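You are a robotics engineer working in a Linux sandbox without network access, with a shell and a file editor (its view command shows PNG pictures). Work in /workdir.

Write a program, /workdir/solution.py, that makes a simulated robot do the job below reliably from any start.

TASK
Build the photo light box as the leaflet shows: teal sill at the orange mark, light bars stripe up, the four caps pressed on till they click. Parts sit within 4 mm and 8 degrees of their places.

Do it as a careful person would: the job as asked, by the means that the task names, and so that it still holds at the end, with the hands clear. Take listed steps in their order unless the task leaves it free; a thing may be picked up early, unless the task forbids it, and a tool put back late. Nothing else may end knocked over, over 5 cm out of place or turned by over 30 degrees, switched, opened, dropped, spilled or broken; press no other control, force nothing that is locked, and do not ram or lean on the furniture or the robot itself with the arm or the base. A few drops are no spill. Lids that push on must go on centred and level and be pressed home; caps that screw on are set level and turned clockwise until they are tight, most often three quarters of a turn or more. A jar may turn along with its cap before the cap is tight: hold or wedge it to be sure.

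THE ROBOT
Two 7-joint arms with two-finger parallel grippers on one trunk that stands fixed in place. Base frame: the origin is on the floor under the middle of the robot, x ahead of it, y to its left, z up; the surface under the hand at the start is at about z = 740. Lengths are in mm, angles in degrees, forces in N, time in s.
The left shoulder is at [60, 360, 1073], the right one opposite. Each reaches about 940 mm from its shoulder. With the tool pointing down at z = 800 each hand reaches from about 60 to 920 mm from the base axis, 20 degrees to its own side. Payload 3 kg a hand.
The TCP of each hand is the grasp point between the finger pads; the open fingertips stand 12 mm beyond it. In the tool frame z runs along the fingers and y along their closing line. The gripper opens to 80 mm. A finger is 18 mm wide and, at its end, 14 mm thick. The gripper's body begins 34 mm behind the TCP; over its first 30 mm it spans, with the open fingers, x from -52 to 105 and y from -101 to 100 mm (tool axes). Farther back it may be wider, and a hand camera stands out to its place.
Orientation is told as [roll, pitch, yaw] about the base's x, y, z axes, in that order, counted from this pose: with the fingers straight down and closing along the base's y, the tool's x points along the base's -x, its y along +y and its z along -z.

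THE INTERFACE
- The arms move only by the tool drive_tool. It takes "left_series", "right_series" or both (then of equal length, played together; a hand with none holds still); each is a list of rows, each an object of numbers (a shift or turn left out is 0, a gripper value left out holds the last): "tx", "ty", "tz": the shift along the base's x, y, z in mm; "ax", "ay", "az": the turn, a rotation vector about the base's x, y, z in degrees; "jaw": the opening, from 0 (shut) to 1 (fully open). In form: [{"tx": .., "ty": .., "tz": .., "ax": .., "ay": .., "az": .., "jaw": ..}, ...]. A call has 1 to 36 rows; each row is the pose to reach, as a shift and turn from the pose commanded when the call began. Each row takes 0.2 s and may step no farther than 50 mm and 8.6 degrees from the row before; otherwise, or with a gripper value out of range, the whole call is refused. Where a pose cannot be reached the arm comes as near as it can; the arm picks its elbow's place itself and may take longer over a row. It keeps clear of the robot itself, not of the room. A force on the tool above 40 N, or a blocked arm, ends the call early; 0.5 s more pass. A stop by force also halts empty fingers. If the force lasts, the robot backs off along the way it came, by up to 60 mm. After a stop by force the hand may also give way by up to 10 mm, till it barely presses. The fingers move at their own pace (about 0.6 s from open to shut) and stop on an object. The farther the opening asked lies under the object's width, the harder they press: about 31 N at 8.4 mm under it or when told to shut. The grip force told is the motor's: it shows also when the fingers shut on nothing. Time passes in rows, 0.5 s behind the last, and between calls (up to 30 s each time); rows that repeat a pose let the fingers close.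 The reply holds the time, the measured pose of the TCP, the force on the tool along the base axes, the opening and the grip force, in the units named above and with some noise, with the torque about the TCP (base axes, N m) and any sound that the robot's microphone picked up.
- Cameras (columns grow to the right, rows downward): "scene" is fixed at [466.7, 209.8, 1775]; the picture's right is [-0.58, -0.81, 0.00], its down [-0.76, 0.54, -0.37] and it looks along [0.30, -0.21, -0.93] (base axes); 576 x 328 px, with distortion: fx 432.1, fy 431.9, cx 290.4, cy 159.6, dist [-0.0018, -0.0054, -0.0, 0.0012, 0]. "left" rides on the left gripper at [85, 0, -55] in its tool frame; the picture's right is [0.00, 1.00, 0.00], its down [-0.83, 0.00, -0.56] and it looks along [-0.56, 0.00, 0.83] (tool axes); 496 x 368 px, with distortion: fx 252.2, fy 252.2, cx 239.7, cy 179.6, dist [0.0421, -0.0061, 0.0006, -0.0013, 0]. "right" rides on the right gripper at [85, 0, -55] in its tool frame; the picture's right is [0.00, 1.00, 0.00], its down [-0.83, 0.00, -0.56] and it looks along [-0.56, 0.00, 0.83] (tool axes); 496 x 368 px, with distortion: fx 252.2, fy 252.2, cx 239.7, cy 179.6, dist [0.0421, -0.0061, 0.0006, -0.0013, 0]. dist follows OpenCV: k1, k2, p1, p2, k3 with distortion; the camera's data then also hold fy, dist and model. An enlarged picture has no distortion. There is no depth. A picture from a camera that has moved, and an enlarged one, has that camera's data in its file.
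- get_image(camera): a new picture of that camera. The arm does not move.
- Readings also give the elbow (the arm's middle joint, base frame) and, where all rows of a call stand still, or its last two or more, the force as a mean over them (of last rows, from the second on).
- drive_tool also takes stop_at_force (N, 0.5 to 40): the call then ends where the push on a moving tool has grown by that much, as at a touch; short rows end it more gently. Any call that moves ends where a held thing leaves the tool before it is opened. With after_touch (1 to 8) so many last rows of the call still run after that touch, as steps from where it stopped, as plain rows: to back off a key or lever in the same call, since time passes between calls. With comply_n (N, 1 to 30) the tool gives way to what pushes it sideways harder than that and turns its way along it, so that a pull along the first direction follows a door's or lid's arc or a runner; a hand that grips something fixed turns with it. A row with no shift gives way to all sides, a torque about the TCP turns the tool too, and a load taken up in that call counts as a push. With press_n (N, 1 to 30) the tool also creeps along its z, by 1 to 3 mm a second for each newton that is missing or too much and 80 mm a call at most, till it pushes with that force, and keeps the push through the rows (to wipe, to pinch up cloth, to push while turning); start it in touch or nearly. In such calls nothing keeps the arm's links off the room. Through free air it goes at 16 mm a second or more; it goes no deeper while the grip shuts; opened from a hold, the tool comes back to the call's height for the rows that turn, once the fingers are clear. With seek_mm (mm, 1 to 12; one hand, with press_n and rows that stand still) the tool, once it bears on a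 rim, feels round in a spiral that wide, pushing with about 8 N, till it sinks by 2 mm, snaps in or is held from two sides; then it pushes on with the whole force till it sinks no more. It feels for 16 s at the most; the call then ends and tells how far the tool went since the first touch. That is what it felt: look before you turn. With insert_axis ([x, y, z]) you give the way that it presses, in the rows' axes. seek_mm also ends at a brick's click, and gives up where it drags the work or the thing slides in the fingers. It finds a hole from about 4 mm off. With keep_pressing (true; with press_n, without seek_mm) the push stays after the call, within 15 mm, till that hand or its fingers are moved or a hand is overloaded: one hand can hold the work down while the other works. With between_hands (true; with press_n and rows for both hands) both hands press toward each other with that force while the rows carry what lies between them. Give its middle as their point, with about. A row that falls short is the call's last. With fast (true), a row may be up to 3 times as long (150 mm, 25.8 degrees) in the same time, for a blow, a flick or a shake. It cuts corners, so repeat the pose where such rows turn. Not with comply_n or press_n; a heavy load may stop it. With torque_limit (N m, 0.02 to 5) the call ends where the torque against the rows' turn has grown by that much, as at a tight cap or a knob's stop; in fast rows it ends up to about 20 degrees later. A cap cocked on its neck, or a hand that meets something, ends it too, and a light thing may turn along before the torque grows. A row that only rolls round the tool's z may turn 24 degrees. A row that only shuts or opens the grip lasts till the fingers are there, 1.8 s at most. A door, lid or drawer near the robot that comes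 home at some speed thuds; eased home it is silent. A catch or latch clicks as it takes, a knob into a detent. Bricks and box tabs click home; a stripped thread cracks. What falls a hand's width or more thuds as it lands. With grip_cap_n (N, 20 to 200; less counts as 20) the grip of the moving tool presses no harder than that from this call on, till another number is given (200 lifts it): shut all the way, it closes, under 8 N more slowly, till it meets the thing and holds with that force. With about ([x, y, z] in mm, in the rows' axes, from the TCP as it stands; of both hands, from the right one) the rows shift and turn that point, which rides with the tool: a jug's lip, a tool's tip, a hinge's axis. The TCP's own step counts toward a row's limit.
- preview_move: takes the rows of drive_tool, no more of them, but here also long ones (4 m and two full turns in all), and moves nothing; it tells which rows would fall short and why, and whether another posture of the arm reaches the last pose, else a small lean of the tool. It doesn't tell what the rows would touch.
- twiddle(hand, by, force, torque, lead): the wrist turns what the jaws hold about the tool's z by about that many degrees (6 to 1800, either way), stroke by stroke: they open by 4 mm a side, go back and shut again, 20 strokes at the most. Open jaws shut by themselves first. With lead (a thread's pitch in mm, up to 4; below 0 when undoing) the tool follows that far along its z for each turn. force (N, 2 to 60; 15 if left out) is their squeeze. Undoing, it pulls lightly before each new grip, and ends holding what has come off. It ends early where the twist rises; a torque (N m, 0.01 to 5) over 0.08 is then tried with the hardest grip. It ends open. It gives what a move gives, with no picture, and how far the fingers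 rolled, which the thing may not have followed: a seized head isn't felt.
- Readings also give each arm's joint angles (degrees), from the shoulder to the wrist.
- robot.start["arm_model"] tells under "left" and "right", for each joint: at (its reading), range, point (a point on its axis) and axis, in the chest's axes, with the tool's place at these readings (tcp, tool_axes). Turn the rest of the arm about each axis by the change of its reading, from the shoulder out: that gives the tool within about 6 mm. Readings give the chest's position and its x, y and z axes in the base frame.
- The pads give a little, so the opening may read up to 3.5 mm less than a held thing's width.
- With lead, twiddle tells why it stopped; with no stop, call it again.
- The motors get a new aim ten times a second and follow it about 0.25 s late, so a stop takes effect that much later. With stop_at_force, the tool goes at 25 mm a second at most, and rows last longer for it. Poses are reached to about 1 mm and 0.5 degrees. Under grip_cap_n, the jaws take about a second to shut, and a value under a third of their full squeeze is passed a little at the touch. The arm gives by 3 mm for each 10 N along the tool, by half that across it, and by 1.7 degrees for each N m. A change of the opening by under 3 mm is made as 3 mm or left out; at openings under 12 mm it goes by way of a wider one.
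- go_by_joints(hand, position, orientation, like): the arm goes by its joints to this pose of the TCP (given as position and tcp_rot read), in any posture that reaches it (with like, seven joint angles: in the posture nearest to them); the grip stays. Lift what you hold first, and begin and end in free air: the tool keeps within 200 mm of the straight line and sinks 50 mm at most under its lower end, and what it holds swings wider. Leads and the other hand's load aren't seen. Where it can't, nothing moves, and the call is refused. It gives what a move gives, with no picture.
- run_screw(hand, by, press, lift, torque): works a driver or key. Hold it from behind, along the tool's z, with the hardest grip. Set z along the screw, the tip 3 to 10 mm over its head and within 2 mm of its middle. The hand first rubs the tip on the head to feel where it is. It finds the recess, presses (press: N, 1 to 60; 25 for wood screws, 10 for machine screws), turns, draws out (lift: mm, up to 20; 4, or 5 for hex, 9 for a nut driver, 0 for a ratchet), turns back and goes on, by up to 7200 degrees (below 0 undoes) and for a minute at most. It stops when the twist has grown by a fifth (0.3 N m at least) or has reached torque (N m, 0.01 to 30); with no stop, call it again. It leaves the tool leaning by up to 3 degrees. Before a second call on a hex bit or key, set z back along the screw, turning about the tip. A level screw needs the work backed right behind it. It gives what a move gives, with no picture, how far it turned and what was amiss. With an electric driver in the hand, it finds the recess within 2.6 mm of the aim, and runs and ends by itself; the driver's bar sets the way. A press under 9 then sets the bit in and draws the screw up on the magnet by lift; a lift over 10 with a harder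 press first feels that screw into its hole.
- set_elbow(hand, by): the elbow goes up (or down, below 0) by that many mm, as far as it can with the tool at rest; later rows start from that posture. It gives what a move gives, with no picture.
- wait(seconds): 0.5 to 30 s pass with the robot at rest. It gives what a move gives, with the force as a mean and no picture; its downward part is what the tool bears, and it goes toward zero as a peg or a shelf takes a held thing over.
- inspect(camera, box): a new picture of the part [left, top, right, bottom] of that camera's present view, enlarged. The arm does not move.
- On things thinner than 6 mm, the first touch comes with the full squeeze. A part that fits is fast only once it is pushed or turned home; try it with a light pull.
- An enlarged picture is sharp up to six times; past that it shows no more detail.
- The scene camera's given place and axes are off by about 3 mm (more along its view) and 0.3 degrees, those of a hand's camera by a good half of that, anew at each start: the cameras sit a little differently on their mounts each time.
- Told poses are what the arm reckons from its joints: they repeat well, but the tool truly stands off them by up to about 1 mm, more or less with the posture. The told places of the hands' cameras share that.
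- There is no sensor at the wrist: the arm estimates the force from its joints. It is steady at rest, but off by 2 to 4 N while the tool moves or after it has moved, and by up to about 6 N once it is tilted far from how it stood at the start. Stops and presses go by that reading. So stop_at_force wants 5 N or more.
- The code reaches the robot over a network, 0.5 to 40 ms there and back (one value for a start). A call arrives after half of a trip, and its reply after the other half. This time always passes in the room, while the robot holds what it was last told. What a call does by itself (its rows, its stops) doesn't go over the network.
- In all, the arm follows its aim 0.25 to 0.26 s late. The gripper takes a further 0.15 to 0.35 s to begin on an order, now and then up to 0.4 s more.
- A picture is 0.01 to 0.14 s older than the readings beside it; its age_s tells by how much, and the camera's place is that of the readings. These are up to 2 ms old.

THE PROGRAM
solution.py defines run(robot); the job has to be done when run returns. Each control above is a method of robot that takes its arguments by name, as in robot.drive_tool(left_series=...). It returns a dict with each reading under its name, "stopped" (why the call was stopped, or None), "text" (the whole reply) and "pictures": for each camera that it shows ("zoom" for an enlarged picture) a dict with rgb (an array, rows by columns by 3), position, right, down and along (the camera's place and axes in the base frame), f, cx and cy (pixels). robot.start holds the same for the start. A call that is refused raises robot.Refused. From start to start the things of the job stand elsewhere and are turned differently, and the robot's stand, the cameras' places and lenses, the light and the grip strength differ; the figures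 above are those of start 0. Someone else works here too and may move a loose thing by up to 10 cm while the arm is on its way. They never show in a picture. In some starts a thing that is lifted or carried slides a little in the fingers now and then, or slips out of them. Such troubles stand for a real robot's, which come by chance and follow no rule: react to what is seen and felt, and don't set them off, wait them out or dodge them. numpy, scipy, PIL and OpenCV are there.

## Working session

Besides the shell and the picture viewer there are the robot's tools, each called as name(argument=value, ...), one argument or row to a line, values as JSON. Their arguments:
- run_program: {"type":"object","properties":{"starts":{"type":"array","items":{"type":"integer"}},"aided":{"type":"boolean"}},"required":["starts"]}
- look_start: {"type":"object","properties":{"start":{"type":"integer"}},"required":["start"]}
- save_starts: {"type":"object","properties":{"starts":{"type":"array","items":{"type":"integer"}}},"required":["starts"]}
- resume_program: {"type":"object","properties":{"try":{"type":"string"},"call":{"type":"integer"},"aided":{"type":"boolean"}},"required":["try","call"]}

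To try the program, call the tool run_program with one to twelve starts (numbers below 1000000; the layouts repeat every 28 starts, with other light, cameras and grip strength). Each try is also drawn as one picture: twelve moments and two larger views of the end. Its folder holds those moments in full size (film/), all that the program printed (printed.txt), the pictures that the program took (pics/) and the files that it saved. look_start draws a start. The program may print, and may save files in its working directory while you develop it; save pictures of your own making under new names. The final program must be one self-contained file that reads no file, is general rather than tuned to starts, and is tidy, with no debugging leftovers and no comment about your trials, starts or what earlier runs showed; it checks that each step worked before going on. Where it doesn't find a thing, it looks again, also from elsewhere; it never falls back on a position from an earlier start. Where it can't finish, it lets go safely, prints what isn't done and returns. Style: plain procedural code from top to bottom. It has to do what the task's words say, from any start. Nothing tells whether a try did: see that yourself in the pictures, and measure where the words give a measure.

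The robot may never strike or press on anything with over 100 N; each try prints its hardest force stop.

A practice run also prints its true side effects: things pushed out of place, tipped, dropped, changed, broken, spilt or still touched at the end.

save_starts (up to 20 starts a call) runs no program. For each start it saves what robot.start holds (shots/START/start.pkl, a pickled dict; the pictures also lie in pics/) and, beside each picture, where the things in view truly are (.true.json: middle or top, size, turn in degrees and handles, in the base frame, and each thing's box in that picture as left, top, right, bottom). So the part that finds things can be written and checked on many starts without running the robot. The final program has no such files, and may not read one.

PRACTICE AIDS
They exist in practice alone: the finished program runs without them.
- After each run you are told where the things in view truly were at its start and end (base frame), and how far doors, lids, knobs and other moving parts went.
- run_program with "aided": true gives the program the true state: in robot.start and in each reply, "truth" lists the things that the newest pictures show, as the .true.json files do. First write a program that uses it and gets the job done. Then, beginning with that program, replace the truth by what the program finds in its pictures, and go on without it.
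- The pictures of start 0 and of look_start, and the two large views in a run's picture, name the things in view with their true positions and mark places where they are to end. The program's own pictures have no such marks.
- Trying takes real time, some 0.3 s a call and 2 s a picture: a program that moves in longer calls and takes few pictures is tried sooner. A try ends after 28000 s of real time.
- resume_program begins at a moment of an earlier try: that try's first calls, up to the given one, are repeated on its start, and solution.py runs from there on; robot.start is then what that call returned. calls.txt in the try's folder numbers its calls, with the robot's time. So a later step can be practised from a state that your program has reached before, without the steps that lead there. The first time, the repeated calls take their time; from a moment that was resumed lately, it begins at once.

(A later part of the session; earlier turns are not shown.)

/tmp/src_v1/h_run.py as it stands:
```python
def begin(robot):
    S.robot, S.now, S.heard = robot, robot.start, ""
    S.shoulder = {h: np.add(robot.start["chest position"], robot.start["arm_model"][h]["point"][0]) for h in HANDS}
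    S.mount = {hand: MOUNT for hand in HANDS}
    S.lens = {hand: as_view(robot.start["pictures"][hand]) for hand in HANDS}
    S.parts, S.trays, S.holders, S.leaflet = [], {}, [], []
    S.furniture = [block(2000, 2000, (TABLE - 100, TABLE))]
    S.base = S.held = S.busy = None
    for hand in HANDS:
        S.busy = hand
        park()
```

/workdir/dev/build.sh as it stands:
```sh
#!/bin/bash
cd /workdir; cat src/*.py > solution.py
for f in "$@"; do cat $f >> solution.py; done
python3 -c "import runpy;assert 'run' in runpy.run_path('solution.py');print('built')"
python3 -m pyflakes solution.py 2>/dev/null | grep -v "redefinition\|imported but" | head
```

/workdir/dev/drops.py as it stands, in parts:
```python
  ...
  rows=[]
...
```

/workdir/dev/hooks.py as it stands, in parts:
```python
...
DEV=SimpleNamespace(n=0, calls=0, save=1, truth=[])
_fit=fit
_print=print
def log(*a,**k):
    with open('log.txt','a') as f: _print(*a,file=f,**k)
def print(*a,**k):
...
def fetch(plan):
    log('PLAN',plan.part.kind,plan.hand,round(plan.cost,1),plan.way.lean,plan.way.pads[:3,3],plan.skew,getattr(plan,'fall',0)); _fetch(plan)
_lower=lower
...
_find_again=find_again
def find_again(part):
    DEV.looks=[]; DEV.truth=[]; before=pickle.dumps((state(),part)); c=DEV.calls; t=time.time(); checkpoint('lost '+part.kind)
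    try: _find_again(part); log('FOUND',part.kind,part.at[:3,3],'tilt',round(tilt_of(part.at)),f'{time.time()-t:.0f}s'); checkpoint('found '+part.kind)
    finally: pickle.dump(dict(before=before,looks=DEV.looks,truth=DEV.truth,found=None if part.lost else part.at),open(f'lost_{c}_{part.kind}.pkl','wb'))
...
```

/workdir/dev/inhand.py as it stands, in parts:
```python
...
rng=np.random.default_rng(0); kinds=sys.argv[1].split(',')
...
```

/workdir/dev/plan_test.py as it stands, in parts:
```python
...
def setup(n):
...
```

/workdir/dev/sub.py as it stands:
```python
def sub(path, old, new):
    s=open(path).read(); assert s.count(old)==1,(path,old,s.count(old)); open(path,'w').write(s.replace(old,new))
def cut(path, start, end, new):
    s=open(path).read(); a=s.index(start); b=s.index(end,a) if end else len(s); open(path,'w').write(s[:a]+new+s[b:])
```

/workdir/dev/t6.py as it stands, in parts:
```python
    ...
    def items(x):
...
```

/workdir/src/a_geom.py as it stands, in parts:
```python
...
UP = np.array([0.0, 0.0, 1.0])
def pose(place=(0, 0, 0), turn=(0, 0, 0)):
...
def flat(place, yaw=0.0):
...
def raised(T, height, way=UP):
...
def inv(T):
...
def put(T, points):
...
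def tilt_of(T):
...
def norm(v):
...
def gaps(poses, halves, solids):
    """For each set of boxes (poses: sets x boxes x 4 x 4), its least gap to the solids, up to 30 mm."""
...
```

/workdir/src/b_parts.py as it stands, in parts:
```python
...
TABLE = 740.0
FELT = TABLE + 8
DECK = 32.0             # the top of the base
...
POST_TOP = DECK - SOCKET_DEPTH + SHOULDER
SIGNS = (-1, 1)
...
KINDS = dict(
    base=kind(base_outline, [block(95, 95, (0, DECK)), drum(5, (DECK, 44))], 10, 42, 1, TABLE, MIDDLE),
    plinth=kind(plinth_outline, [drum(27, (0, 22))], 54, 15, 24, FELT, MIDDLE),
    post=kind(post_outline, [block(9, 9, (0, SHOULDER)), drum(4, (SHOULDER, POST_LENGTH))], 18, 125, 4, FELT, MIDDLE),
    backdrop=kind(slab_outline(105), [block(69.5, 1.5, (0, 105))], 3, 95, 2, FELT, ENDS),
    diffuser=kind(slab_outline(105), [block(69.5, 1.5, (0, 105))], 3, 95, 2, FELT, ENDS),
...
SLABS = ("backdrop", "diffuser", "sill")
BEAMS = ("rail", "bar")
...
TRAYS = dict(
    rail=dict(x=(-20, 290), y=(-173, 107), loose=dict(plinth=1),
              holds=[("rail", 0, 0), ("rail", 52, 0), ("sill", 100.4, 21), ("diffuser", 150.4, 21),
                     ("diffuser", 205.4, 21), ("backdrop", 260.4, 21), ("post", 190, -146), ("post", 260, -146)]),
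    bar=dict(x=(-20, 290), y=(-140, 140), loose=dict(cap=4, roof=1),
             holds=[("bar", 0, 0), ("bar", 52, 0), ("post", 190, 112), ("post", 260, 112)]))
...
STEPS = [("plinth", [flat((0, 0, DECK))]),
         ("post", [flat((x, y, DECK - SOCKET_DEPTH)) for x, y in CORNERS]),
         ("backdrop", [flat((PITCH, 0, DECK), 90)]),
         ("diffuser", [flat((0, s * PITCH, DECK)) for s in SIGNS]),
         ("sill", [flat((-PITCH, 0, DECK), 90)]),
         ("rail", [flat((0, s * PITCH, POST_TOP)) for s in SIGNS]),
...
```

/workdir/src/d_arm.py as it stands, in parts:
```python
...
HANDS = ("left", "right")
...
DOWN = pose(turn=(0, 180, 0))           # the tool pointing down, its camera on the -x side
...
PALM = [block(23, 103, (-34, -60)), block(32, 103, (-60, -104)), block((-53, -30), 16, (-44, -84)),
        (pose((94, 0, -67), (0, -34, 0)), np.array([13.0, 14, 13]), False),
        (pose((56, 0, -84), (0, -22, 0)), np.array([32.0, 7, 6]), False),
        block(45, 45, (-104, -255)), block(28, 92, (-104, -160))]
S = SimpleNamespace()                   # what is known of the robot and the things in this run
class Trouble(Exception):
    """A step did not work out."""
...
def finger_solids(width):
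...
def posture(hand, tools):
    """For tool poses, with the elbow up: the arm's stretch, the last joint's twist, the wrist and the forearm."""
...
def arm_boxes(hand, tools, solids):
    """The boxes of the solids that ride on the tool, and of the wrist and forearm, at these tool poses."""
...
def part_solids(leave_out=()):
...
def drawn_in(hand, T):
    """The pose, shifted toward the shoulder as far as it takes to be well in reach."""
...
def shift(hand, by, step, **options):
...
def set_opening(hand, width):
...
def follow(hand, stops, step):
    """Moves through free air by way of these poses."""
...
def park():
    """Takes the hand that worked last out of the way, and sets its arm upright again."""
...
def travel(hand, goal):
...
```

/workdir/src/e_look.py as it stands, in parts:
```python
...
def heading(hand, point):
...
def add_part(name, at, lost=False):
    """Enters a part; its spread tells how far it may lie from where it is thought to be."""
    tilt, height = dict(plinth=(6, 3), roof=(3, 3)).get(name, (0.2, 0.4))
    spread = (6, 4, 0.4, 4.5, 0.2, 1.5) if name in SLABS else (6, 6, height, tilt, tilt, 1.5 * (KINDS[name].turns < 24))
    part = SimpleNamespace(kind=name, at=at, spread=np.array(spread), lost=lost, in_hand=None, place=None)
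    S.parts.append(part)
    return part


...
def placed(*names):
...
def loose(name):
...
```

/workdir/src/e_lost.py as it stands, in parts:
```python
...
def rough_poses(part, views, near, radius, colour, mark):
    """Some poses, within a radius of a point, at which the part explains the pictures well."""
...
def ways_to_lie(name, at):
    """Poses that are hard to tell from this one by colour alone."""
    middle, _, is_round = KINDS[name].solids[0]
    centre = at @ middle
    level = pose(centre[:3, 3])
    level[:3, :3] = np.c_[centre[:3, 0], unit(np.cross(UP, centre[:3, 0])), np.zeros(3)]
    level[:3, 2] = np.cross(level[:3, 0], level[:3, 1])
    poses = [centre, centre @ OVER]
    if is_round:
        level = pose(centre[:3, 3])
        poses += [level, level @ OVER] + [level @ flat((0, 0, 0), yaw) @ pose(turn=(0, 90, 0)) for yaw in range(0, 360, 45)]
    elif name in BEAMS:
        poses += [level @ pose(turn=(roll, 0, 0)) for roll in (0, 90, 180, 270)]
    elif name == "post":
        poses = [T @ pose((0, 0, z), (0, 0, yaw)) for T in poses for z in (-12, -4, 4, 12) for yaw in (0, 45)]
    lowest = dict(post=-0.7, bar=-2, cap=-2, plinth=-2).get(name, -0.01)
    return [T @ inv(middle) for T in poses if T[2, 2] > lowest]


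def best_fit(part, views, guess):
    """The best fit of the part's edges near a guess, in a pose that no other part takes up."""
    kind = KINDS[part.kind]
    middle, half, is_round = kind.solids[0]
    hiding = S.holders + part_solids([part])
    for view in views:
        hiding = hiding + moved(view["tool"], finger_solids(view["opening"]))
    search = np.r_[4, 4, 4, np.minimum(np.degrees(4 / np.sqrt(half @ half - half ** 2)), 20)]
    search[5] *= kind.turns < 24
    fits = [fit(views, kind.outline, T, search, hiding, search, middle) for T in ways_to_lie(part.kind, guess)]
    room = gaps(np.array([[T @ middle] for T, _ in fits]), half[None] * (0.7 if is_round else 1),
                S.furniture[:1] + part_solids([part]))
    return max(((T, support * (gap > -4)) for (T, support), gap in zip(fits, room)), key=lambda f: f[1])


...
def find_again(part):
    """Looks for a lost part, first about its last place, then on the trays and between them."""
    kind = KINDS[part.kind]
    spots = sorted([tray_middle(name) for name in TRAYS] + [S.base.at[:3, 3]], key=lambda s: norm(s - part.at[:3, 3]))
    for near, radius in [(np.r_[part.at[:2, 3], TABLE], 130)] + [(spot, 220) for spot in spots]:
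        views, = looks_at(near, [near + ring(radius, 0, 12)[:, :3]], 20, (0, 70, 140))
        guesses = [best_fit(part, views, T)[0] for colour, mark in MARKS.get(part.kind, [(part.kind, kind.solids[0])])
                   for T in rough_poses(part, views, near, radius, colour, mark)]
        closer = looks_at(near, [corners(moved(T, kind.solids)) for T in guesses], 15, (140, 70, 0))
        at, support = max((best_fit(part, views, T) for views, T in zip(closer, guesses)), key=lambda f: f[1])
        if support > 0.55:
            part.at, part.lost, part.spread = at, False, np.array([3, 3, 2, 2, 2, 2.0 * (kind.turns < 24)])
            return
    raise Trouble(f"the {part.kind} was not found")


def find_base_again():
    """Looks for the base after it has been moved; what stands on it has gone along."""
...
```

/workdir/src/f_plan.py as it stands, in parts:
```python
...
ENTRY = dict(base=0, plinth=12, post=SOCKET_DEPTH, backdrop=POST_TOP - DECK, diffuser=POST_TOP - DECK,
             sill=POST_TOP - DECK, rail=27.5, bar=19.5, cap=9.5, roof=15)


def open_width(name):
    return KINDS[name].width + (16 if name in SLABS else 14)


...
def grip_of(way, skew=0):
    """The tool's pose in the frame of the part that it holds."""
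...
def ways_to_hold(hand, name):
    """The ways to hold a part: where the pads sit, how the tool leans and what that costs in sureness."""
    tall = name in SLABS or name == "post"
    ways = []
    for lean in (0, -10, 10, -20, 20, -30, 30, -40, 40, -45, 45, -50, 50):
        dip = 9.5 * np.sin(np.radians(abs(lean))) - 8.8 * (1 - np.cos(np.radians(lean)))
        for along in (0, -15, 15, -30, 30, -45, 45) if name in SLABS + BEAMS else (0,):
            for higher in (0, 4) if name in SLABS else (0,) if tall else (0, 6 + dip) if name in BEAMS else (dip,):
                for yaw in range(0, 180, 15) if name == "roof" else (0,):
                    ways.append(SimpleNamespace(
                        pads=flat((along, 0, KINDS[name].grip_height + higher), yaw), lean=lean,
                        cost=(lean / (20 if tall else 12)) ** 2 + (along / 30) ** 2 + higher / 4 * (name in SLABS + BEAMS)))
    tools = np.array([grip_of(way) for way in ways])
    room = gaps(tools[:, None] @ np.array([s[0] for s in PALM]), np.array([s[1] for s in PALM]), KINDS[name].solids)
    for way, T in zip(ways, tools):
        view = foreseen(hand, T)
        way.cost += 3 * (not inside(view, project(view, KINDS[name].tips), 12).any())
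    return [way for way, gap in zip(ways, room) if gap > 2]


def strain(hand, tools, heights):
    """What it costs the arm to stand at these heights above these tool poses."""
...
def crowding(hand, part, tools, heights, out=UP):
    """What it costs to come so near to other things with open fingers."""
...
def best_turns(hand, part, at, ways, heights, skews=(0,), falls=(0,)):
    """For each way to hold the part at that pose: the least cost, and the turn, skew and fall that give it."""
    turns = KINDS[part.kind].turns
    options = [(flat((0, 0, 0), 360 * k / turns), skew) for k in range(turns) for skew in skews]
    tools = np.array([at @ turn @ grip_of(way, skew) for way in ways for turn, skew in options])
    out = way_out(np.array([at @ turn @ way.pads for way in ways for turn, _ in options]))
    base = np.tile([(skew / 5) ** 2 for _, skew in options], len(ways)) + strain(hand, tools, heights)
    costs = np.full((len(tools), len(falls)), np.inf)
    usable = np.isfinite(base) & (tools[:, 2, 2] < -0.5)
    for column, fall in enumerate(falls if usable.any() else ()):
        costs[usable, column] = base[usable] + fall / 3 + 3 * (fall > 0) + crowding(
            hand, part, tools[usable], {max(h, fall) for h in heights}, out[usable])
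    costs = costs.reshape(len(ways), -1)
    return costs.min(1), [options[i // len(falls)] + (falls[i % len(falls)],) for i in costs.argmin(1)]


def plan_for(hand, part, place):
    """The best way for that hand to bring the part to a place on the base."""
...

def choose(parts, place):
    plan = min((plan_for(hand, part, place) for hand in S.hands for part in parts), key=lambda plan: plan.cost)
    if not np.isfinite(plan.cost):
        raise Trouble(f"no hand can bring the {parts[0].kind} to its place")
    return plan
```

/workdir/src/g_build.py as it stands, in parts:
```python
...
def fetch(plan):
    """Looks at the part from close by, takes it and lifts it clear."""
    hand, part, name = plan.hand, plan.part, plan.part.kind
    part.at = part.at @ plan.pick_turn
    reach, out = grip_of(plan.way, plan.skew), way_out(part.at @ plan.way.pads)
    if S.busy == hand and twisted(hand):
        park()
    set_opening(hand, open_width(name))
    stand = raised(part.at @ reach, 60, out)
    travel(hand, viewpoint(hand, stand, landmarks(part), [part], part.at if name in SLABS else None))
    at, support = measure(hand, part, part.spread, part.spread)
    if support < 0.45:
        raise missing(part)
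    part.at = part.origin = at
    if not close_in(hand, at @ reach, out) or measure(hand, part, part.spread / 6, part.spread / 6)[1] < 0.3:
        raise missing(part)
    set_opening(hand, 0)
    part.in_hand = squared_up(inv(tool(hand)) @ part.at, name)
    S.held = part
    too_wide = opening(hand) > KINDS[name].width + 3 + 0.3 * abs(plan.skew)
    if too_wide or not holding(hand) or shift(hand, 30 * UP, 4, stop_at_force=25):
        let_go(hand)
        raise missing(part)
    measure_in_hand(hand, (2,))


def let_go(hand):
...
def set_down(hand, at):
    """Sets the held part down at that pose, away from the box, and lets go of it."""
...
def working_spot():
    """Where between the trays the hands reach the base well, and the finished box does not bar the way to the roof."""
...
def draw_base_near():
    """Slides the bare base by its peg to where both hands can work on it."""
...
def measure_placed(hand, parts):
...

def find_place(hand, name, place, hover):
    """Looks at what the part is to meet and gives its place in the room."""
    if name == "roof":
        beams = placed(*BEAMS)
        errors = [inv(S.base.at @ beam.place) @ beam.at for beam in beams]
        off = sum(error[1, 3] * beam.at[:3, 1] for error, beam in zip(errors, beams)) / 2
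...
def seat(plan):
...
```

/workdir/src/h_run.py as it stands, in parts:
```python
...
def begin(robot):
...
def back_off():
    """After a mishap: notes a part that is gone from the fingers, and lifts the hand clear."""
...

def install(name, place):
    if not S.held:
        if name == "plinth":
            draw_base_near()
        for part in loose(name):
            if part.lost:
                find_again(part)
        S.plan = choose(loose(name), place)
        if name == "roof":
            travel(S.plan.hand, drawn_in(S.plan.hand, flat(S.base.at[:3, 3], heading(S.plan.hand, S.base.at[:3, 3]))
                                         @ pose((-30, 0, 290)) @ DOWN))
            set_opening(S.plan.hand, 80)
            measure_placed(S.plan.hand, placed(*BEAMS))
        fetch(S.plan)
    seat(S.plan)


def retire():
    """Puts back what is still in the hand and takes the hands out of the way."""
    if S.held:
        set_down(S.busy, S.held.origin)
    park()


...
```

```bash
cd /workdir && export OMP_NUM_THREADS=1; (timeout 560 python3 dev/lost_test.py 016 bar,plinth,rail,roof,sill m1.png > o1.txt 2>&1 &  timeout 560 python3 dev/lost_test.py 016 backdrop,diffuser,post m2.png > o2.txt 2>&1; wait); cat o1.txt o2.txt
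```

```text
4.7 [0.79, 0.0, 0.0, 0.2] bar start0 4 1.8s err [-0.8 -0.1 -1.1] tilt 12 13
0.6 [0.88, 0.86, 0.87] roof start0 6 1.3s err [-0.7 -0.1  0.4] tilt 0 0
5.0 [0.53, 0.66, 0.0, 0.59] bar start1 3 1.7s err [-7.9  0.6 10.3] tilt 10 0
2.0 [0.88, 0.62, 0.0] rail start1 4 1.4s err [-0.6 -0.3 -0.7] tilt 0 0
0.6 [0.91, 0.69, 0.51] roof start1 5 1.2s err [-1.4 -0.8 -0.1] tilt 1 0
4.0 [0.0, 0.0] plinth start1 6 0.9s err [-0.5  0.1  1.4] tilt 1 0
4.7 [0.89, 0.41, 0.42, 0.55] bar start12 4 1.7s err [ 0.1 -0.7 -0.8] tilt 1 0
2.1 [0.91, 0.62, 0.62] rail start12 5 1.2s err [ 0.3 -0.7 -0.9] tilt 1 0
0.7 [0.91, 0.54, 0.41] roof start12 6 1.6s err [ 0.3 -0.6 -0.6] tilt 4 4
4.6 [0.29, 0.43] plinth start12 7 1.0s err [ 54.  -23.5  24.7] tilt 81 90
0.7 [0.79, 0.0, 0.5] sill start2 3 1.5s err [ 1.   0.3 -0.6] tilt 41 39
5.1 [0.75, 0.38, 0.28, 0.28] bar start2 6 1.9s err [ 1.5 -0.9  0.9] tilt 0 0
2.1 [0.93, 0.56, 0.0] rail start2 7 1.5s err [-0.2  0.7 -1.5] tilt 1 0
0.7 [0.89, 0.88, 0.53] roof start2 8 1.4s err [1.2 0.5 1.5] tilt 0 0
4.1 [0.87, 0.0] plinth start2 9 1.0s err [-0.3  0.3 -2.3] tilt 18 14
5.2 [0.92, 0.54, 0.62, 0.44] bar start3 4 1.8s err [ 1.3  0.9 -1. ] tilt 1 0
0.7 [0.92, 0.57, 0.77] roof start3 6 1.4s err [0.7 1.6 0.2] tilt 0 0
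4.0 [0.0, 0.0] plinth start3 7 1.0s err [-0.1 -0.2  1.1] tilt 0 0
5.3 [0.48, 0.65, 0.41, 0.47] bar start4 3 1.9s err [-7.3 -0.2 11.2] tilt 19 14
2.3 [0.9, 0.58, 0.55] rail start4 4 1.5s err [-1.1  0.1 -2.2] tilt 1 0
0.7 [0.9, 0.78, 0.65] roof start4 5 1.5s err [-0.   0.4 -0.4] tilt 0 0
3.9 [0.0, 0.0] plinth start4 6 1.1s err [-1.2  0.6 -0.1] tilt 1 0
5.2 [0.47, 0.53, 0.87, 0.45] bar start6 3 2.0s err [ 0.5 -0.5 -1.1] tilt 6 175
2.3 [0.0, 0.0, 0.53] rail start6 4 1.4s err [ 2.9 10.2 13.5] tilt 15 0
0.7 [0.93, 0.52, 0.46] roof start6 5 1.4s err [ 0.6 -0.  -1. ] tilt 0 0
4.1 [0.0, 0.0] plinth start6 6 0.9s err [-0.1  2.1 -0.5] tilt 10 11
4.8 [0.92, 0.57, 0.51, 0.64] bar start8 5 1.8s err [ 0.9  1.2 -1. ] tilt 2 0
2.0 [0.94, 0.53, 0.52] rail start8 6 1.3s err [ 0.2  0.8 -1.2] tilt 1 0
0.6 [0.93, 0.55, 0.0] roof start8 7 1.3s err [ 1.2  0.4 -0.8] tilt 0 0
4.1 [0.86, 0.4] plinth start8 8 0.9s err [ 0.3  0.7 -2.4] tilt 1 0
0.8 [0.85, 0.54, 0.51] sill start9 3 1.3s err [-0.8  0.9 -0.1] tilt 4 3
5.0 [0.59, 0.89, 0.47, 0.45] bar start9 6 1.8s err [-0.9  0.5 -1.4] tilt 1 0
2.3 [0.97, 0.6, 0.56] rail start9 7 1.6s err [-1.2  1.  -0.7] tilt 5 5
0.7 [0.91, 0.9, 0.55] roof start9 8 1.5s err [-0.2  1.4 -1. ] tilt 4 4
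4.6 [0.88, 0.51] plinth start9 9 1.0s err [-0.5  0.4 -2.6] tilt 13 13
11.2 [0.64, 0.64, 0.55] post start0 10 0.6s err [-69.   38.5 -60.6] tilt 72 0
0.6 [0.92, 0.79, 0.0] diffuser start0 1 1.5s err [-1.9  0.8 -0.3] tilt 80 101
5.9 [0.48, 0.0, 0.0] post start0 8 0.6s err [-13.1   5.5  36. ] tilt 11 0
10.0 [0.67, 0.41, 0.44] post start0 9 0.6s err [-0.7 -0.5 13.2] tilt 9 0
0.6 [0.33, 0.0, 0.46] backdrop start1 0 1.4s err [-32.4  -1.8  -4.3] tilt 88 74
9.1 [0.7, 0.44, 0.75] post start1 7 0.6s err [-2.1  1.9  0.2] tilt 3 0
11.0 [0.72, 0.0, 0.0] post start1 8 0.6s err [-1.   0.7  0.1] tilt 0 0
11.3 [0.83, 0.0, 0.5] post start1 9 0.6s err [-1.2 -0.9  0.2] tilt 0 0
13.5 [0.44, 0.0, 0.35] post start12 10 0.6s err [-55.1  86.1  15.4] tilt 72 90
0.8 [0.56, 0.4, 0.39] diffuser start12 1 1.5s err [0.8 0.8 9. ] tilt 8 7
11.4 [0.62, 0.46, 0.35] post start12 8 0.7s err [-1.8  0.3 -1.9] tilt 1 0
13.2 [0.74, 0.63, 0.59] post start12 9 0.6s err [ 1.7  2.7 -0.1] tilt 90 90
12.0 [0.44, 0.39, 0.33] post start2 10 0.6s err [-134.9   69.7  -51. ] tilt 83 0
5.8 [0.76, 0.57, 0.6] post start3 10 0.5s err [ 0.2 -0.2  0.1] tilt 1 0
0.6 [0.91, 0.0, 0.0] diffuser start3 1 1.4s err [-0.   0.7  0.2] tilt 78 102
12.8 [0.82, 0.69, 0.69] post start3 8 0.6s err [0.6 0.7 0.3] tilt 90 90
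11.3 [0.0, 0.56, 0.67] post start3 9 0.7s err [29.3  1.  19.7] tilt 68 90
0.9 [0.0, 0.0, 0.0] backdrop start4 0 1.6s err [-18.8 -15.3 -47.2] tilt 88 39
8.7 [0.61, 0.71, 0.39] post start4 7 0.7s err [-0.6  1.8  7.4] tilt 8 0
10.9 [0.55, 0.62, 0.71] post start4 8 0.6s err [-0.6  0.6 -0.2] tilt 1 0
13.1 [0.85, 0.7, 0.66] post start4 9 0.7s err [-2.  -0.8 -0.3] tilt 90 90
1.2 [0.72, 0.38, 0.0] backdrop start6 0 1.6s err [-1.3  3.2  0.9] tilt 87 90
13.1 [0.66, 0.66, 0.0] post start6 7 0.7s err [-5.3 -0.6 -1.6] tilt 72 103
10.6 [0.0, 0.71, 0.46] post start6 8 0.6s err [ 0.1  0.4 -0.7] tilt 2 0
6.4 [0.6, 0.0, 0.0] post start6 9 0.6s err [ 0.6  0.1 24.4] tilt 1 0
6.2 [0.78, 0.54, 0.66] post start8 11 0.6s err [-0.5  0.2 -0.6] tilt 1 0
0.9 [0.91, 0.0, 0.72] diffuser start8 2 1.5s err [-1.2 -0.2 -0.2] tilt 79 78
6.3 [0.69, 0.7, 0.54] post start8 9 0.6s err [1.2 0.7 9.8] tilt 8 0
10.9 [0.6, 0.8, 0.6] post start9 10 0.6s err [-0.3  0.3 -0.7] tilt 0 0
11.0 [0.78, 0.55, 0.65] post start9 11 0.7s err [-0.8  0.5 -0.7] tilt 0 0
12.9 [0.76, 0.72, 0.79] post start9 12 0.6s err [-0.5  4.2 -0.3] tilt 78 104
```

```bash
cd /workdir && python3 - <<'EOF'
exec(open('dev/sub.py').read())
l='src/e_lost.py'
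sub(l,'''    room = gaps(np.array([[T @ middle] for T, _ in fits]), half[None] * (0.7 if is_round else 1),
                S.furniture[:1] + part_solids([part]))
''','''    others = part_solids([other for other in S.parts if other.kind != part.kind])
    room = gaps(np.array([[T @ middle] for T, _ in fits]), half[None] * (0.7 if is_round else 1), S.furniture[:1] + others)
''')
sub(l,'in a pose that no other part takes up','in a pose that none of its like takes up')
sub(l,'''        poses = [T @ pose((0, 0, z), (0, 0, yaw)) for T in poses for z in (-12, -4, 4, 12) for yaw in (0, 45)]
''','''        poses = [T @ pose(z * UP) for T in poses for z in (-12, -4, 4, 12)]
        if abs(centre[2, 2]) > 0.7:
            poses += [pose((*centre[:2, 3], z)) @ middle for z in (FELT - 4, TABLE + DECK)]
        poses = [T @ flat((0, 0, 0), yaw) for T in poses for yaw in (0, 45)]
''')
sub(l,'''                   for T in rough_poses(part, views, near, radius, colour, mark)]
''','''                   for T in rough_poses(part, views, near, radius, colour, mark)]
        if norm(part.origin[:2, 3] - near[:2]) < radius:
            guesses.append(best_fit(part, views, part.origin)[0])
''')
sub('src/e_look.py',"SimpleNamespace(kind=name, at=at, spread","SimpleNamespace(kind=name, at=at, origin=at, spread")
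f='src/f_plan.py'
sub(f,"for higher in (0, 4) if name in SLABS else (0,) if tall else (0, 6 + dip) if name in BEAMS else (dip,):","for higher in (0, 4) if name in SLABS else (0,) if tall else (0, 6 + dip, 9) if name in BEAMS else (dip,):")
sub(f,'''    costs = np.full((len(tools), len(falls)), np.inf)
''','''    base += (tools[:, 2, 1] / 0.15) ** 2 * (turns == 24)
    costs = np.full((len(tools), len(falls)), np.inf)
''')
cut(f,'def choose',None,'''def free_spot(hand, part, grip, lies):
    """The best place on a tray to put the part down with this grip, lying in one of these ways, and its cost."""
    middle, half, _ = KINDS[part.kind].solids[0]
    spots = []
    for name, tray in S.trays.items():
        low, high = np.array([TRAYS[name]["x"], TRAYS[name]["y"]]).T
        poses = np.array([flat((x, y, 0), yaw) @ lie for x in range(low[0], high[0], 22) for y in range(low[1], high[1], 22)
                          for yaw in range(0, 360, 45) for lie in lies])
        centres, extent = (poses @ middle)[:, :2, 3], np.abs(poses[:, :2, :3]) @ half + 10
        poses = raised(tray @ poses[((centres - extent > low) & (centres + extent < high)).all(1)], S.base.at[2, 3] - TABLE)
        spots += list(poses[gaps((poses @ middle)[:, None], half[None], S.holders + part_solids([part])) > 14])
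    spots = np.reshape(spots, (-1, 4, 4))
    tools = spots @ grip
    cost = strain(hand, tools, (0, 60)) + norm(spots[:, :3, 3] - part.at[:3, 3]) / 200
    cost += np.where(tools[:, 2, 2] < -0.5, 1 - tools[:, :3, 0] @ (part.at @ grip)[:3, 0], np.inf)
    near = np.argsort(cost)[:min(300, np.isfinite(cost).sum())]
    if not len(near):
        return None, np.inf
    cost = cost[near] + crowding(hand, part, tools[near], (0, 30))
    return spots[near[cost.argmin()]], cost.min()


def plan_to_shift(hand, part):
    """The best way for that hand to put the part down in the open, and a quarter turn nearer to upright if it lies."""
    kind, ways, lies = KINDS[part.kind], ways_to_hold(hand, part.kind), [np.eye(4)]
    middle, half, _ = kind.solids[0]
    if fallen(part):
        height = kind.grip_height if part.kind == "post" else middle[2, 3]
        ways = [SimpleNamespace(pads=pose(height * UP + put(pose(turn=(0, lean, 0)), back * UP)), lean=lean, cost=back / 3)
                for lean in (-135, -45, 45, 135) for back in (9, 12)]
    if tilt_of(part.at) > 135:
        lies = [pose(half[0] * UP, (0, s * 90, 0)) @ inv(middle) for s in SIGNS]
    costs, picks = best_turns(hand, part, part.at, ways, (0, 30, 60))
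    costs += [way.cost for way in ways]
    plans = [SimpleNamespace(cost=np.inf)]
    for index in np.argsort(costs)[:min(6, np.isfinite(costs).sum())]:
        spot, cost = free_spot(hand, part, grip_of(ways[index]), lies)
        plans.append(SimpleNamespace(cost=costs[index] + cost, hand=hand, part=part, way=ways[index],
                                     pick_turn=picks[index][0], skew=0, place=None, spot=spot))
    return min(plans, key=lambda plan: plan.cost)


def fallen(part):
    return tilt_of(part.at) > 50


def choose(parts, place):
    """What to do next: right a fallen part, else bring one to the place, else shift one to where it is easier to take."""
    standing = [part for part in parts if not fallen(part)]
    for some, planner in (([part for part in parts if fallen(part) and part.kind in TIPPED], plan_to_shift),
                          (standing, lambda hand, part: plan_for(hand, part, place)),
                          ([part for part in standing if part.kind not in SLABS], plan_to_shift)):
        plans = [planner(hand, part) for hand in S.hands for part in some]
        if any(np.isfinite(plan.cost) for plan in plans):
            return min(plans, key=lambda plan: plan.cost)
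    for part in parts:
        part.lost = True
    raise Trouble(f"no hand can bring the {parts[0].kind} to its place")


''')
sub(f,'''def open_width''','''def open_width''')
sub(f,'''             sill=POST_TOP - DECK, rail=27.5, bar=19.5, cap=9.5, roof=15)
''','''             sill=POST_TOP - DECK, rail=27.5, bar=19.5, cap=9.5, roof=15)
TIPPED = ("plinth", "post", "cap")      # these can be tipped up between the fingers when they have fallen over
''')
h='src/h_run.py'
cut(h,'def install','def retire','''def install(name, place):
    """Fills one place with a part of that kind."""
    for _ in range(5):
        if not S.held:
            if name == "plinth" and not S.attempt:
                draw_base_near()
            for part in loose(name):
                if part.lost:
                    find_again(part)
            S.plan = choose(loose(name), place)
            if name == "roof":
                measure_opening(S.plan.hand)
            fetch(S.plan)
        if S.plan.place is not None:
            return seat(S.plan)
        set_down(S.plan.hand, S.plan.spot)
    raise Trouble(f"the {name} does not stay upright")


''')
g='src/g_build.py'
sub(g,'''def find_place(hand''','''def measure_opening(hand):
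    """Looks at the rails and bars between which the roof is to go."""
    over = flat(S.base.at[:3, 3], heading(hand, S.base.at[:3, 3])) @ pose((-30, 0, 290)) @ DOWN
    travel(hand, drawn_in(hand, over))
    set_opening(hand, 80)
    measure_placed(hand, placed(*BEAMS))


def find_place(hand''')
sub(g,'''    let_go(hand)
    shift(hand, 70 * UP, 10)
''','''    let_go(hand)
    part.at, part.spread = at, np.array([5, 5, 4, 3, 3, 3.0 * (KINDS[part.kind].turns < 24)])
    shift(hand, 70 * UP, 10)
''')
EOF
grep -n "draw_base_near" src/*.py
```

```text
src/g_build.py:161:def draw_base_near():
src/h_run.py:55:                draw_base_near()
```

```bash
cd /workdir && python3 - <<'EOF'
exec(open('dev/sub.py').read())
h='src/h_run.py'
sub(h,'''            if name == "plinth" and not S.attempt:
                draw_base_near()
            for part in loose(name):
                if part.lost:
                    find_again(part)
''','''            for part in loose(name):
                if part.lost:
                    find_again(part)
            if name == "plinth":
                draw_base_near()
''')
sub('dev/hooks.py',"log('PLAN',plan.part.kind,plan.hand,","log('PLAN' if plan.place is not None else 'SHIFT',plan.part.kind,plan.hand,")
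sub('dev/hooks.py',"""try: _find_again(part); log('FOUND',part.kind,part.at[:3,3],'tilt',round(tilt_of(part.at)),f'{time.time()-t:.0f}s');""","""try: _find_again(part); m=put(part.at,CZ[part.kind]*UP); tr=min([u for u in DEV.truth if u['name']==NAME[part.kind]],key=lambda u:norm(u['centre']-m),default=None); log('FOUND',part.kind,m,'tilt',round(tilt_of(part.at)),f'{time.time()-t:.0f}s',tr and ('err',m-tr['centre'],tr['tilt']));""")
sub('dev/hooks.py',"_fit=fit\n","""_fit=fit
NAME=dict(base='light box base',plinth='show plinth',post='grooved post',backdrop='backdrop panel',diffuser='diffuser panel',sill='front sill',rail='side rail',bar='light bar',cap='corner cap',roof='diffuser roof')
CZ=dict(base=22,plinth=11,post=79.5,backdrop=52.5,diffuser=52.5,sill=14,rail=4,bar=5,cap=7,roof=13)
""")
EOF
cat > dev/force.py <<'EOF'
DEV.arm=None; DEV.rng=None
_act2=act
def act(name,**a):
    key=S.busy and S.busy+'_series'
    if DEV.arm is not None and name=='drive_tool' and S.held and list(a)==[key] and len(a[key])>3 and 'tx' in a[key][0]:
        rows=a[key]; k=DEV.arm
        if k>=len(rows): DEV.arm-=len(rows); return _act2(name,**a)
        DEV.arm=None; rows=rows[:k+2]
        for r in rows[max(k-3,0):]: r['jaw']=min(1,(KINDS[S.held.kind].width+6)/80)
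        _act2(name,**{key:rows}); log('FORCED DROP',S.held.kind,k,DEV.calls)
        return _act2(name,**{key:[dict(jaw=0)]*2})
    return _act2(name,**a)
_fetch2=fetch
def fetch(plan):
    _fetch2(plan)
    if DEV.rng is None: DEV.rng=np.random.default_rng(int(abs(S.base.at[0,3]*1000))%100000+DEV.seed)
    p=plan.part
    if plan.place is not None and not hasattr(p,'dropped') and DEV.rng.random()<DEV.odds.get(p.kind,0):
        p.dropped=True; DEV.arm=int(DEV.rng.integers(2,16))
_seat2=seat
def seat(plan):
    try: _seat2(plan)
    finally: DEV.arm=None
EOF
cat > dev/x9.py <<'EOF'
DEV.save=1; DEV.seed=0; DEV.odds=dict(plinth=0.6,post=0.6,rail=0.6,bar=0.6,cap=0.8,roof=0.6)
def job(robot):
    begin(robot); persist(park_both); persist(survey)
    for hand in S.hands: persist(calibrate,hand)
    for name in TRAYS: persist(take_stock,name)
    for name,places in STEPS:
        for place in sorted(places,key=lambda place:-norm((S.base.at@place)[:2,3])):
            try: persist(install,name,place)
            except Trouble as t:
                print('GAVE UP',name,t)
                if name in('post','rail','bar') or S.held: return
    park(); print('END')
_persist=persist
def persist(step,*arguments):
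    for S.attempt in range(4):
        try:
            if S.attempt: back_off()
            if S.base and S.base.lost: find_base_again()
            return step(*arguments)
        except Trouble as trouble:
            log('PRINT again',trouble); last=trouble
    raise last
EOF
dev/build.sh dev/hooks.py dev/force.py dev/x9.py
cat > dev/shift_test.py <<'EOF'
exec(open('/workdir/dev/plan_test.py').read().split("if __name__")[0])
for n in map(int,sys.argv[1:]):
  for k,lie in (('cap',pose((0,0,9),(0,90,0))),('cap',pose((0,0,14),(180,0,0))),('post',pose((0,0,9),(0,90,0))),('cap',np.eye(4))):
   o=[]
   for yaw in (0,90,180,270):
    setup(n); S.base.at=working_spot()
    if not loose(k): continue
    p=loose(k)[0]; p.at=(S.trays['bar']@flat((110,60,0),yaw) if k=='cap' else S.trays['rail']@flat((60,-110,0),yaw))@lie@pose((0,0,-80*(k=='post')))
    t=time.time(); pl=min((plan_to_shift(h,p) for h in HANDS),key=lambda p:p.cost)
    o.append(f'{pl.cost:.1f}'+(f' {pl.hand[0]} l{pl.way.lean} d{norm(pl.spot[:3,3]-p.at[:3,3]):.0f}' if np.isfinite(pl.cost) else '')+f' {time.time()-t:.1f}s')
   print(n,k,round(tilt_of(lie)),o,flush=True)
EOF
OMP_NUM_THREADS=1 python3 dev/shift_test.py 0 5 9
```

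```text
built
0 cap 90 ['inf 0.0s', 'inf 0.1s', 'inf 0.1s', 'inf 0.1s']
0 cap 180 ['inf 0.2s', 'inf 0.2s', 'inf 0.2s', 'inf 0.2s']
0 post 90 ['inf 0.0s', 'inf 0.0s', 'inf 0.0s', 'inf 0.0s']
0 cap 0 ['6.7 r l0 d3 0.5s', '6.8 r l0 d3 0.5s', '7.0 r l0 d3 0.5s', '7.2 r l0 d46 0.5s']
5 cap 90 ['inf 0.0s', 'inf 0.0s', 'inf 0.2s', 'inf 0.0s']
5 cap 180 ['inf 0.3s', 'inf 0.3s', 'inf 0.3s', 'inf 0.3s']
5 post 90 ['inf 0.0s', 'inf 0.0s', 'inf 0.0s', 'inf 0.0s']
5 cap 0 ['6.9 l l0 d3 0.6s', '7.4 l l0 d3 0.6s', '7.0 l l0 d3 0.6s', '6.8 l l0 d3 0.6s']
9 cap 90 ['inf 0.0s', 'inf 0.1s', 'inf 0.2s', 'inf 0.2s']
9 cap 180 ['inf 0.3s', 'inf 0.3s', 'inf 0.3s', 'inf 0.3s']
9 post 90 ['inf 0.2s', 'inf 0.0s', 'inf 0.0s', 'inf 0.0s']
9 cap 0 ['6.7 r l0 d3 0.6s', '6.9 r l0 d3 0.6s', '7.0 r l0 d3 0.6s', '7.1 r l0 d3 0.6s']
```

```bash
cd /workdir && cat > dev/t8.py <<'EOF'
exec(open('/workdir/dev/plan_test.py').read().split("if __name__")[0])
setup(0); S.base.at=working_spot(); k='cap'; hand='right'
p=loose(k)[0]
for yaw in (0,90,180,270):
  p.at=S.trays['bar']@flat((110,60,0),yaw)@pose((0,0,9),(0,90,0))
  for turn in (0,180):
   for lean in (-135,-45,45,135):
    way=SimpleNamespace(pads=pose(7*UP+put(pose(turn=(0,lean,0)),9*UP)),lean=lean)
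    T=p.at@flat((0,0,0),turn)@grip_of(way)
    if T[2,2]>-0.5: continue
    sp,tw,_,_=posture(hand,T[None])
    poses,halves=arm_boxes(hand,raised(T,4)[None],PALM+finger_solids(32))
    g=[gaps(poses[:,i:i+1],halves[i:i+1],S.furniture+part_solids([p]))[0] for i in range(len(halves))]
    print(yaw,turn,lean,sp,tw,np.array(g).round())
EOF
python3 dev/t8.py
```

```text
0 0 -135 [564.3] [165.9] [12. 23. 30. -0. -0. 30. 30.  6. 18. 24.  6. 18. 24. 30.]
0 0 -45 [758.1] [-52.8] [-0. -0.  7. 30. 30. -0. -0.  6. 18. 19.  6. 18. 24.  7.]
0 180 45 [758.1] [127.2] [-0. -0. 27. -0.  9. -0. -0.  6. 18. 24.  6. 18. 19.  7.]
0 180 135 [564.3] [-14.1] [12. 23. -0. 30. 30. 30. 30.  6. 18. 24.  6. 18. 24. 30.]
90 0 -135 [592.3] [87.8] [11. 23. 30. -0.  9. 30. 30.  6. 12. 17.  6. 10.  7. 30.]
90 0 -45 [637.6] [-2.] [ 0.  0. 15. 30. 30. 26.  8.  6. 18. 22.  6. 10. 11. 30.]
90 180 45 [637.6] [178.] [ -0.  -0.  30. -14.  -1.  26.   8.   6.  10.  11.   6.  18.  22.  30.]
90 180 135 [592.3] [-92.2] [11. 23. 15. 30. 30. 30. 30.  6. 10.  7.  6. 12. 17. 30.]
180 0 -135 [744.3] [127.1] [11. -0. 30. -0.  9. -0. -0.  6. 18. 25.  6. 18. 25.  7.]
180 0 -45 [553.] [-18.1] [11. 25.  9. 30. 30. 30. 30.  6. 14. 14.  6. 14. 14. 30.]
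180 180 45 [553.] [161.9] [11. 25. 30. -0. -0. 30. 30.  6. 14. 14.  6. 14. 14. 30.]
180 180 135 [744.3] [-52.9] [11. -0.  7. 30. 30. -0. -0.  6. 18. 25.  6. 18. 25.  7.]
270 0 -135 [632.7] [178.] [-0. -0. 30. -0. 13. 26. -0.  6. 10.  7.  6. 18. 22. 30.]
270 0 -45 [592.7] [-91.7] [11. 20. 15. 30. 30. 30. 30.  6. 10.  7.  6. 10. 17. 30.]
270 180 45 [592.7] [88.3] [11. 20. 30. -0.  9. 30. 30.  6. 10. 17.  6. 10.  7. 30.]
270 180 135 [632.7] [-2.] [-0. -0. 15. 30. 30. 26. -0.  6. 18. 22.  6. 10.  7. 30.]
```

```bash
cd /workdir && python3 - <<'EOF'
exec(open('dev/sub.py').read())
f='src/f_plan.py'
cut(f,'def free_spot','    spots = np.reshape','''def free_spot(hand, part, grip, pitches=(0,)):
    """The best place on a tray to put the part down with this grip, pitched by one of these angles, and its cost."""
    middle, half, _ = KINDS[part.kind].solids[0]
    lies = [pose(turn=(0, pitch, 0)) for pitch in pitches]
    lies = [raised(lie, np.abs(lie[2, :3]) @ half + S.base.at[2, 3] - TABLE) @ inv(middle) for lie in lies]
    spots = []
    for name, tray in S.trays.items():
        low, high = np.array([TRAYS[name]["x"], TRAYS[name]["y"]]).T
        poses = np.array([flat((x, y, 0), yaw) @ lie for x in range(low[0], high[0], 22) for y in range(low[1], high[1], 22)
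                          for yaw in range(0, 360, 45) for lie in lies])
        centres, extent = (poses @ middle)[:, :2, 3], np.abs(poses[:, :2, :3]) @ half + 10
        poses = tray @ poses[((centres - extent > low) & (centres + extent < high)).all(1)]
        spots += list(poses[gaps((poses @ middle)[:, None], half[None], S.holders + part_solids([part])) > 14])
''')
sub(f,'''    kind, ways, lies = KINDS[part.kind], ways_to_hold(hand, part.kind), [np.eye(4)]
    middle, half, _ = kind.solids[0]
    if fallen(part):
        height = kind.grip_height if part.kind == "post" else middle[2, 3]
''','''    kind, ways, pitches = KINDS[part.kind], ways_to_hold(hand, part.kind), (0,)
    if fallen(part):
        height = kind.grip_height if part.kind == "post" else kind.solids[0][0][2, 3]
''')
sub(f,'''    if tilt_of(part.at) > 135:
        lies = [pose(half[0] * UP, (0, s * 90, 0)) @ inv(middle) for s in SIGNS]
''','''        pitches = (0,) if part.kind == "post" else (-108, 108) if tilt_of(part.at) > 135 else (-18, 18)
''')
sub(f,"grip_of(ways[index]), lies)","grip_of(ways[index]), pitches)")
sub('src/g_build.py','''    part.at, part.spread = at, np.array([5, 5, 4, 3, 3, 3.0 * (KINDS[part.kind].turns < 24)])
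''','''    part.origin, part.lost = at, True
''')
sub('dev/shift_test.py',"    if not loose(k): continue\n","""    for name,places in STEPS[:1 if k=='post' else 7]:
        for place,q in zip(places,loose(name)): q.at=S.base.at@place; q.place=place
    if not loose(k): continue
""")
EOF
dev/build.sh dev/hooks.py dev/force.py dev/x9.py; OMP_NUM_THREADS=1 python3 dev/shift_test.py 0 5 9
```

```text
built
0 cap 90 ['inf 0.2s', 'inf 0.2s', '6.2 r l-45 d8 0.3s', '6.5 r l-45 d7 0.3s']
0 cap 180 ['7.4 r l-135 d9 0.3s', '7.7 r l-135 d5 0.3s', '7.0 r l-135 d5 0.3s', '7.3 r l-135 d9 0.3s']
0 post 90 ['inf 0.2s', 'inf 0.0s', 'inf 0.0s', 'inf 0.0s']
0 cap 0 ['6.7 r l0 d3 0.5s', '6.8 r l0 d3 0.5s', '7.0 r l0 d3 0.5s', '7.1 r l0 d3 0.5s']
5 cap 90 ['inf 0.2s', 'inf 0.0s', '6.6 l l-45 d78 0.3s', 'inf 0.0s']
5 cap 180 ['7.7 l l-135 d20 0.3s', '7.3 l l-135 d20 0.3s', '7.2 l l-135 d5 0.3s', '7.9 l l-135 d5 0.3s']
5 post 90 ['inf 0.1s', 'inf 0.0s', 'inf 0.0s', '6.6 l l-45 d63 0.1s']
5 cap 0 ['6.8 l l0 d3 0.6s', '7.3 l l0 d3 0.6s', '6.9 l l0 d3 0.6s', '6.8 l l0 d3 0.6s']
9 cap 90 ['inf 0.2s', 'inf 0.2s', '6.1 r l-45 d8 0.2s', '6.5 r l-45 d7 0.2s']
9 cap 180 ['7.4 r l-135 d9 0.2s', '7.6 r l-135 d46 0.2s', '7.0 r l-135 d5 0.2s', '7.3 r l-135 d9 0.2s']
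9 post 90 ['inf 0.2s', 'inf 0.0s', 'inf 0.0s', 'inf 0.0s']
9 cap 0 ['6.7 r l0 d3 0.5s', '6.9 r l0 d3 0.5s', '7.0 r l0 d3 0.5s', '7.1 r l0 d3 0.5s']
```

```bash
cd /workdir && python3 - <<'EOF'
exec(open('dev/sub.py').read())
f='src/f_plan.py'
cut(f,'def free_spot','def choose','''def free_spot(hand, part, grips, pitches=(0,)):
    """The best place on a tray for the part, pitched by one of these angles, that allows these grips; and its cost."""
    middle, half, _ = KINDS[part.kind].solids[0]
    lies = [pose(turn=(0, pitch, 0)) for pitch in pitches]
    lies = [raised(lie, np.abs(lie[2, :3]) @ half + S.base.at[2, 3] - TABLE) @ inv(middle) for lie in lies]
    spots = []
    for name, tray in S.trays.items():
        low, high = np.array([TRAYS[name]["x"], TRAYS[name]["y"]]).T
        poses = np.array([flat((x, y, 0), yaw) for x in range(low[0], high[0], 22) for y in range(low[1], high[1], 22)
                          for yaw in range(0, 360, 45)])
        poses = (poses[:, None] @ lies).reshape(-1, 4, 4)
        centres, extent = (poses @ middle)[:, :2, 3], np.abs(poses[:, :2, :3]) @ half + 10
        poses = tray @ poses[((centres - extent > low) & (centres + extent < high)).all(1)]
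        spots += list(poses[gaps((poses @ middle)[:, None], half[None], S.holders + part_solids([part])) > 14])
    spots = np.reshape(spots, (-1, 4, 4))
    cost = norm(spots[:, :3, 3] - part.at[:3, 3]) / 200 + 1 - (spots @ grips[0])[:, :3, 0] @ (part.at @ grips[0])[:3, 0]
    for grip in grips:
        cost += np.where((spots @ grip)[:, 2, 2] < -0.4, strain(hand, spots @ grip, (0, 60)), np.inf)
    spots, cost = spots[np.isfinite(cost)], cost[np.isfinite(cost)]
    if not len(spots):
        return None, np.inf
    cost += sum(crowding(hand, part, spots @ grip, (0,)) for grip in grips)
    return spots[cost.argmin()], cost.min()


def fallen(part):
    return tilt_of(part.at) > 50


def slanted(height, lean, back, cost=0, pitches=(0,), then=()):
    """A way to hold a part from any side; pitches: how it is put down; then: the grips that are to follow."""
    return SimpleNamespace(pads=pose(height * UP + put(pose(turn=(0, lean, 0)), back * UP)), lean=lean,
                           cost=cost + back / 3, pitches=pitches, then=list(then))


def ways_to_right(part):
    """The ways to tip a fallen part up by a quarter turn, or else to lay it down where that can be done."""
    post = part.kind == "post"
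    height = KINDS["post"].grip_height if post else KINDS[part.kind].solids[0][0][2, 3]
    sides = [(s, back) for s in SIGNS for back in (3, 6, 9, 12)]
    if tilt_of(part.at) > 135:
        ways = [slanted(height, s * 135, back, 0, (-s * 108,)) for s, back in sides]
        return ways + [slanted(height, s * 170, back, 30, (180,), [grip_of(ways[2])]) for s, back in sides]
    tipping = slanted(height, -55 if post else -45, 9)
    return [slanted(height, s * lean, back, lean / 20, (0,) if post else (-s * 18,))
            for s, back in sides for lean in ((45, 55, 65) if post else (45,))] + [
        slanted(along, s * lean, back, 30 + abs(lean - 90) / 5, (-s * 90,), [flat((0, 0, 0), 90 + s * 90) @ grip_of(tipping)])
        for s, back in sides for lean in (65, 90, 115) for along in ((70, 30, 115) if post else (height,))]


def plan_to_shift(hand, part):
    """The best way for that hand to put the part down in the open, nearer to upright if it has fallen over."""
    ways = ways_to_right(part) if fallen(part) else [
        SimpleNamespace(**vars(way), pitches=(0,), then=[]) for way in ways_to_hold(hand, part.kind)]
    costs, picks = best_turns(hand, part, part.at, ways, (0, 30, 60))
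    costs += [way.cost for way in ways]
    best = SimpleNamespace(cost=np.inf)
    for index in np.argsort(costs):
        if costs[index] + 5 >= best.cost:
            break
        spot, cost = free_spot(hand, part, [grip_of(ways[index])] + ways[index].then, ways[index].pitches)
        if costs[index] + cost < best.cost:
            best = SimpleNamespace(cost=costs[index] + cost, hand=hand, part=part, way=ways[index],
                                   pick_turn=picks[index][0], skew=0, place=None, spot=spot)
    return best


''')
sub('dev/shift_test.py',"l{pl.way.lean} d","l{pl.way.lean} p{pl.way.pitches} d")
EOF
dev/build.sh dev/hooks.py dev/force.py dev/x9.py; OMP_NUM_THREADS=1 python3 dev/shift_test.py 0 5 9
```

```text
built
0 cap 90 ['35.6 r l-90 p(90,) d31 0.2s', '35.8 r l-90 p(90,) d86 0.2s', '8.4 r l-45 p(18,) d8 0.2s', '8.7 r l-45 p(18,) d7 0.1s']
0 cap 180 ['7.4 r l-135 p(108,) d9 0.1s', '7.7 r l-135 p(108,) d5 0.1s', '7.0 r l-135 p(108,) d5 0.1s', '7.3 r l-135 p(108,) d9 0.1s']
0 post 90 ['37.9 l l90 p(-90,) d242 0.3s', '37.1 l l90 p(-90,) d96 0.2s', '37.4 l l90 p(-90,) d20 0.1s', '8.6 l l-65 p(0,) d63 0.1s']
0 cap 0 ['6.7 r l0 p(0,) d3 0.1s', '6.8 r l0 p(0,) d3 0.1s', '7.0 r l0 p(0,) d3 0.1s', '7.1 r l0 p(0,) d3 0.1s']
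5 cap 90 ['37.2 l l-90 p(90,) d29 0.2s', '36.9 l l90 p(-90,) d83 0.2s', '8.9 l l-45 p(18,) d78 0.2s', '35.8 l l-90 p(90,) d29 0.2s']
5 cap 180 ['7.7 l l-135 p(108,) d20 0.2s', '7.3 l l-135 p(108,) d20 0.2s', '7.2 l l-135 p(108,) d5 0.2s', '7.9 l l-135 p(108,) d5 0.2s']
5 post 90 ['37.0 l l-90 p(90,) d164 0.1s', '35.8 l l90 p(-90,) d84 0.1s', '36.3 l l90 p(-90,) d41 0.1s', '8.6 l l-65 p(0,) d63 0.1s']
5 cap 0 ['6.8 l l0 p(0,) d3 0.2s', '7.3 l l0 p(0,) d3 0.2s', '6.9 l l0 p(0,) d3 0.2s', '6.8 l l0 p(0,) d3 0.2s']
9 cap 90 ['35.5 r l-90 p(90,) d4 0.2s', '35.9 r l-90 p(90,) d99 0.2s', '8.4 r l-45 p(18,) d8 0.1s', '8.7 r l-45 p(18,) d7 0.1s']
9 cap 180 ['7.4 r l-135 p(108,) d9 0.1s', '7.6 r l-135 p(108,) d46 0.1s', '7.0 r l-135 p(108,) d5 0.1s', '7.3 r l-135 p(108,) d9 0.1s']
9 post 90 ['37.9 l l90 p(-90,) d242 0.3s', '37.1 l l90 p(-90,) d96 0.2s', '37.5 l l90 p(-90,) d20 0.1s', '8.6 l l-65 p(0,) d63 0.1s']
9 cap 0 ['6.7 r l0 p(0,) d3 0.1s', '6.9 r l0 p(0,) d3 0.1s', '7.0 r l0 p(0,) d3 0.1s', '7.1 r l0 p(0,) d3 0.1s']
```

```bash
cd /workdir && python3 - <<'EOF'
exec(open('dev/sub.py').read())
f='src/f_plan.py'
sub(f,"[slanted(height, s * 170, back, 30, (180,), [grip_of(ways[2])]) for s, back in sides]","[slanted(height, 180, 3, 30, (180,), [grip_of(slanted(height, -135, 9))])]")
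EOF
dev/build.sh dev/hooks.py dev/force.py dev/x9.py; cat > dev/sum.sh <<'EOF'
#!/bin/bash
for d in /workdir/runs/$1_*; do echo "== $(basename $d)"; grep -E "PRINT|MISS|FOUND|FORCED|SHIFT|SCOOP|FLIP|Traceback|Error|passed its limit" $d/log.txt | sed -e 's/PRINT //' -e 's/Trying again: //' -e 's/array//g' | grep -v "slipped out" | cut -c1-130 | uniq -c | sed 's/^ *1 //'; done
EOF
chmod +x dev/sum.sh
```

```text
built
```

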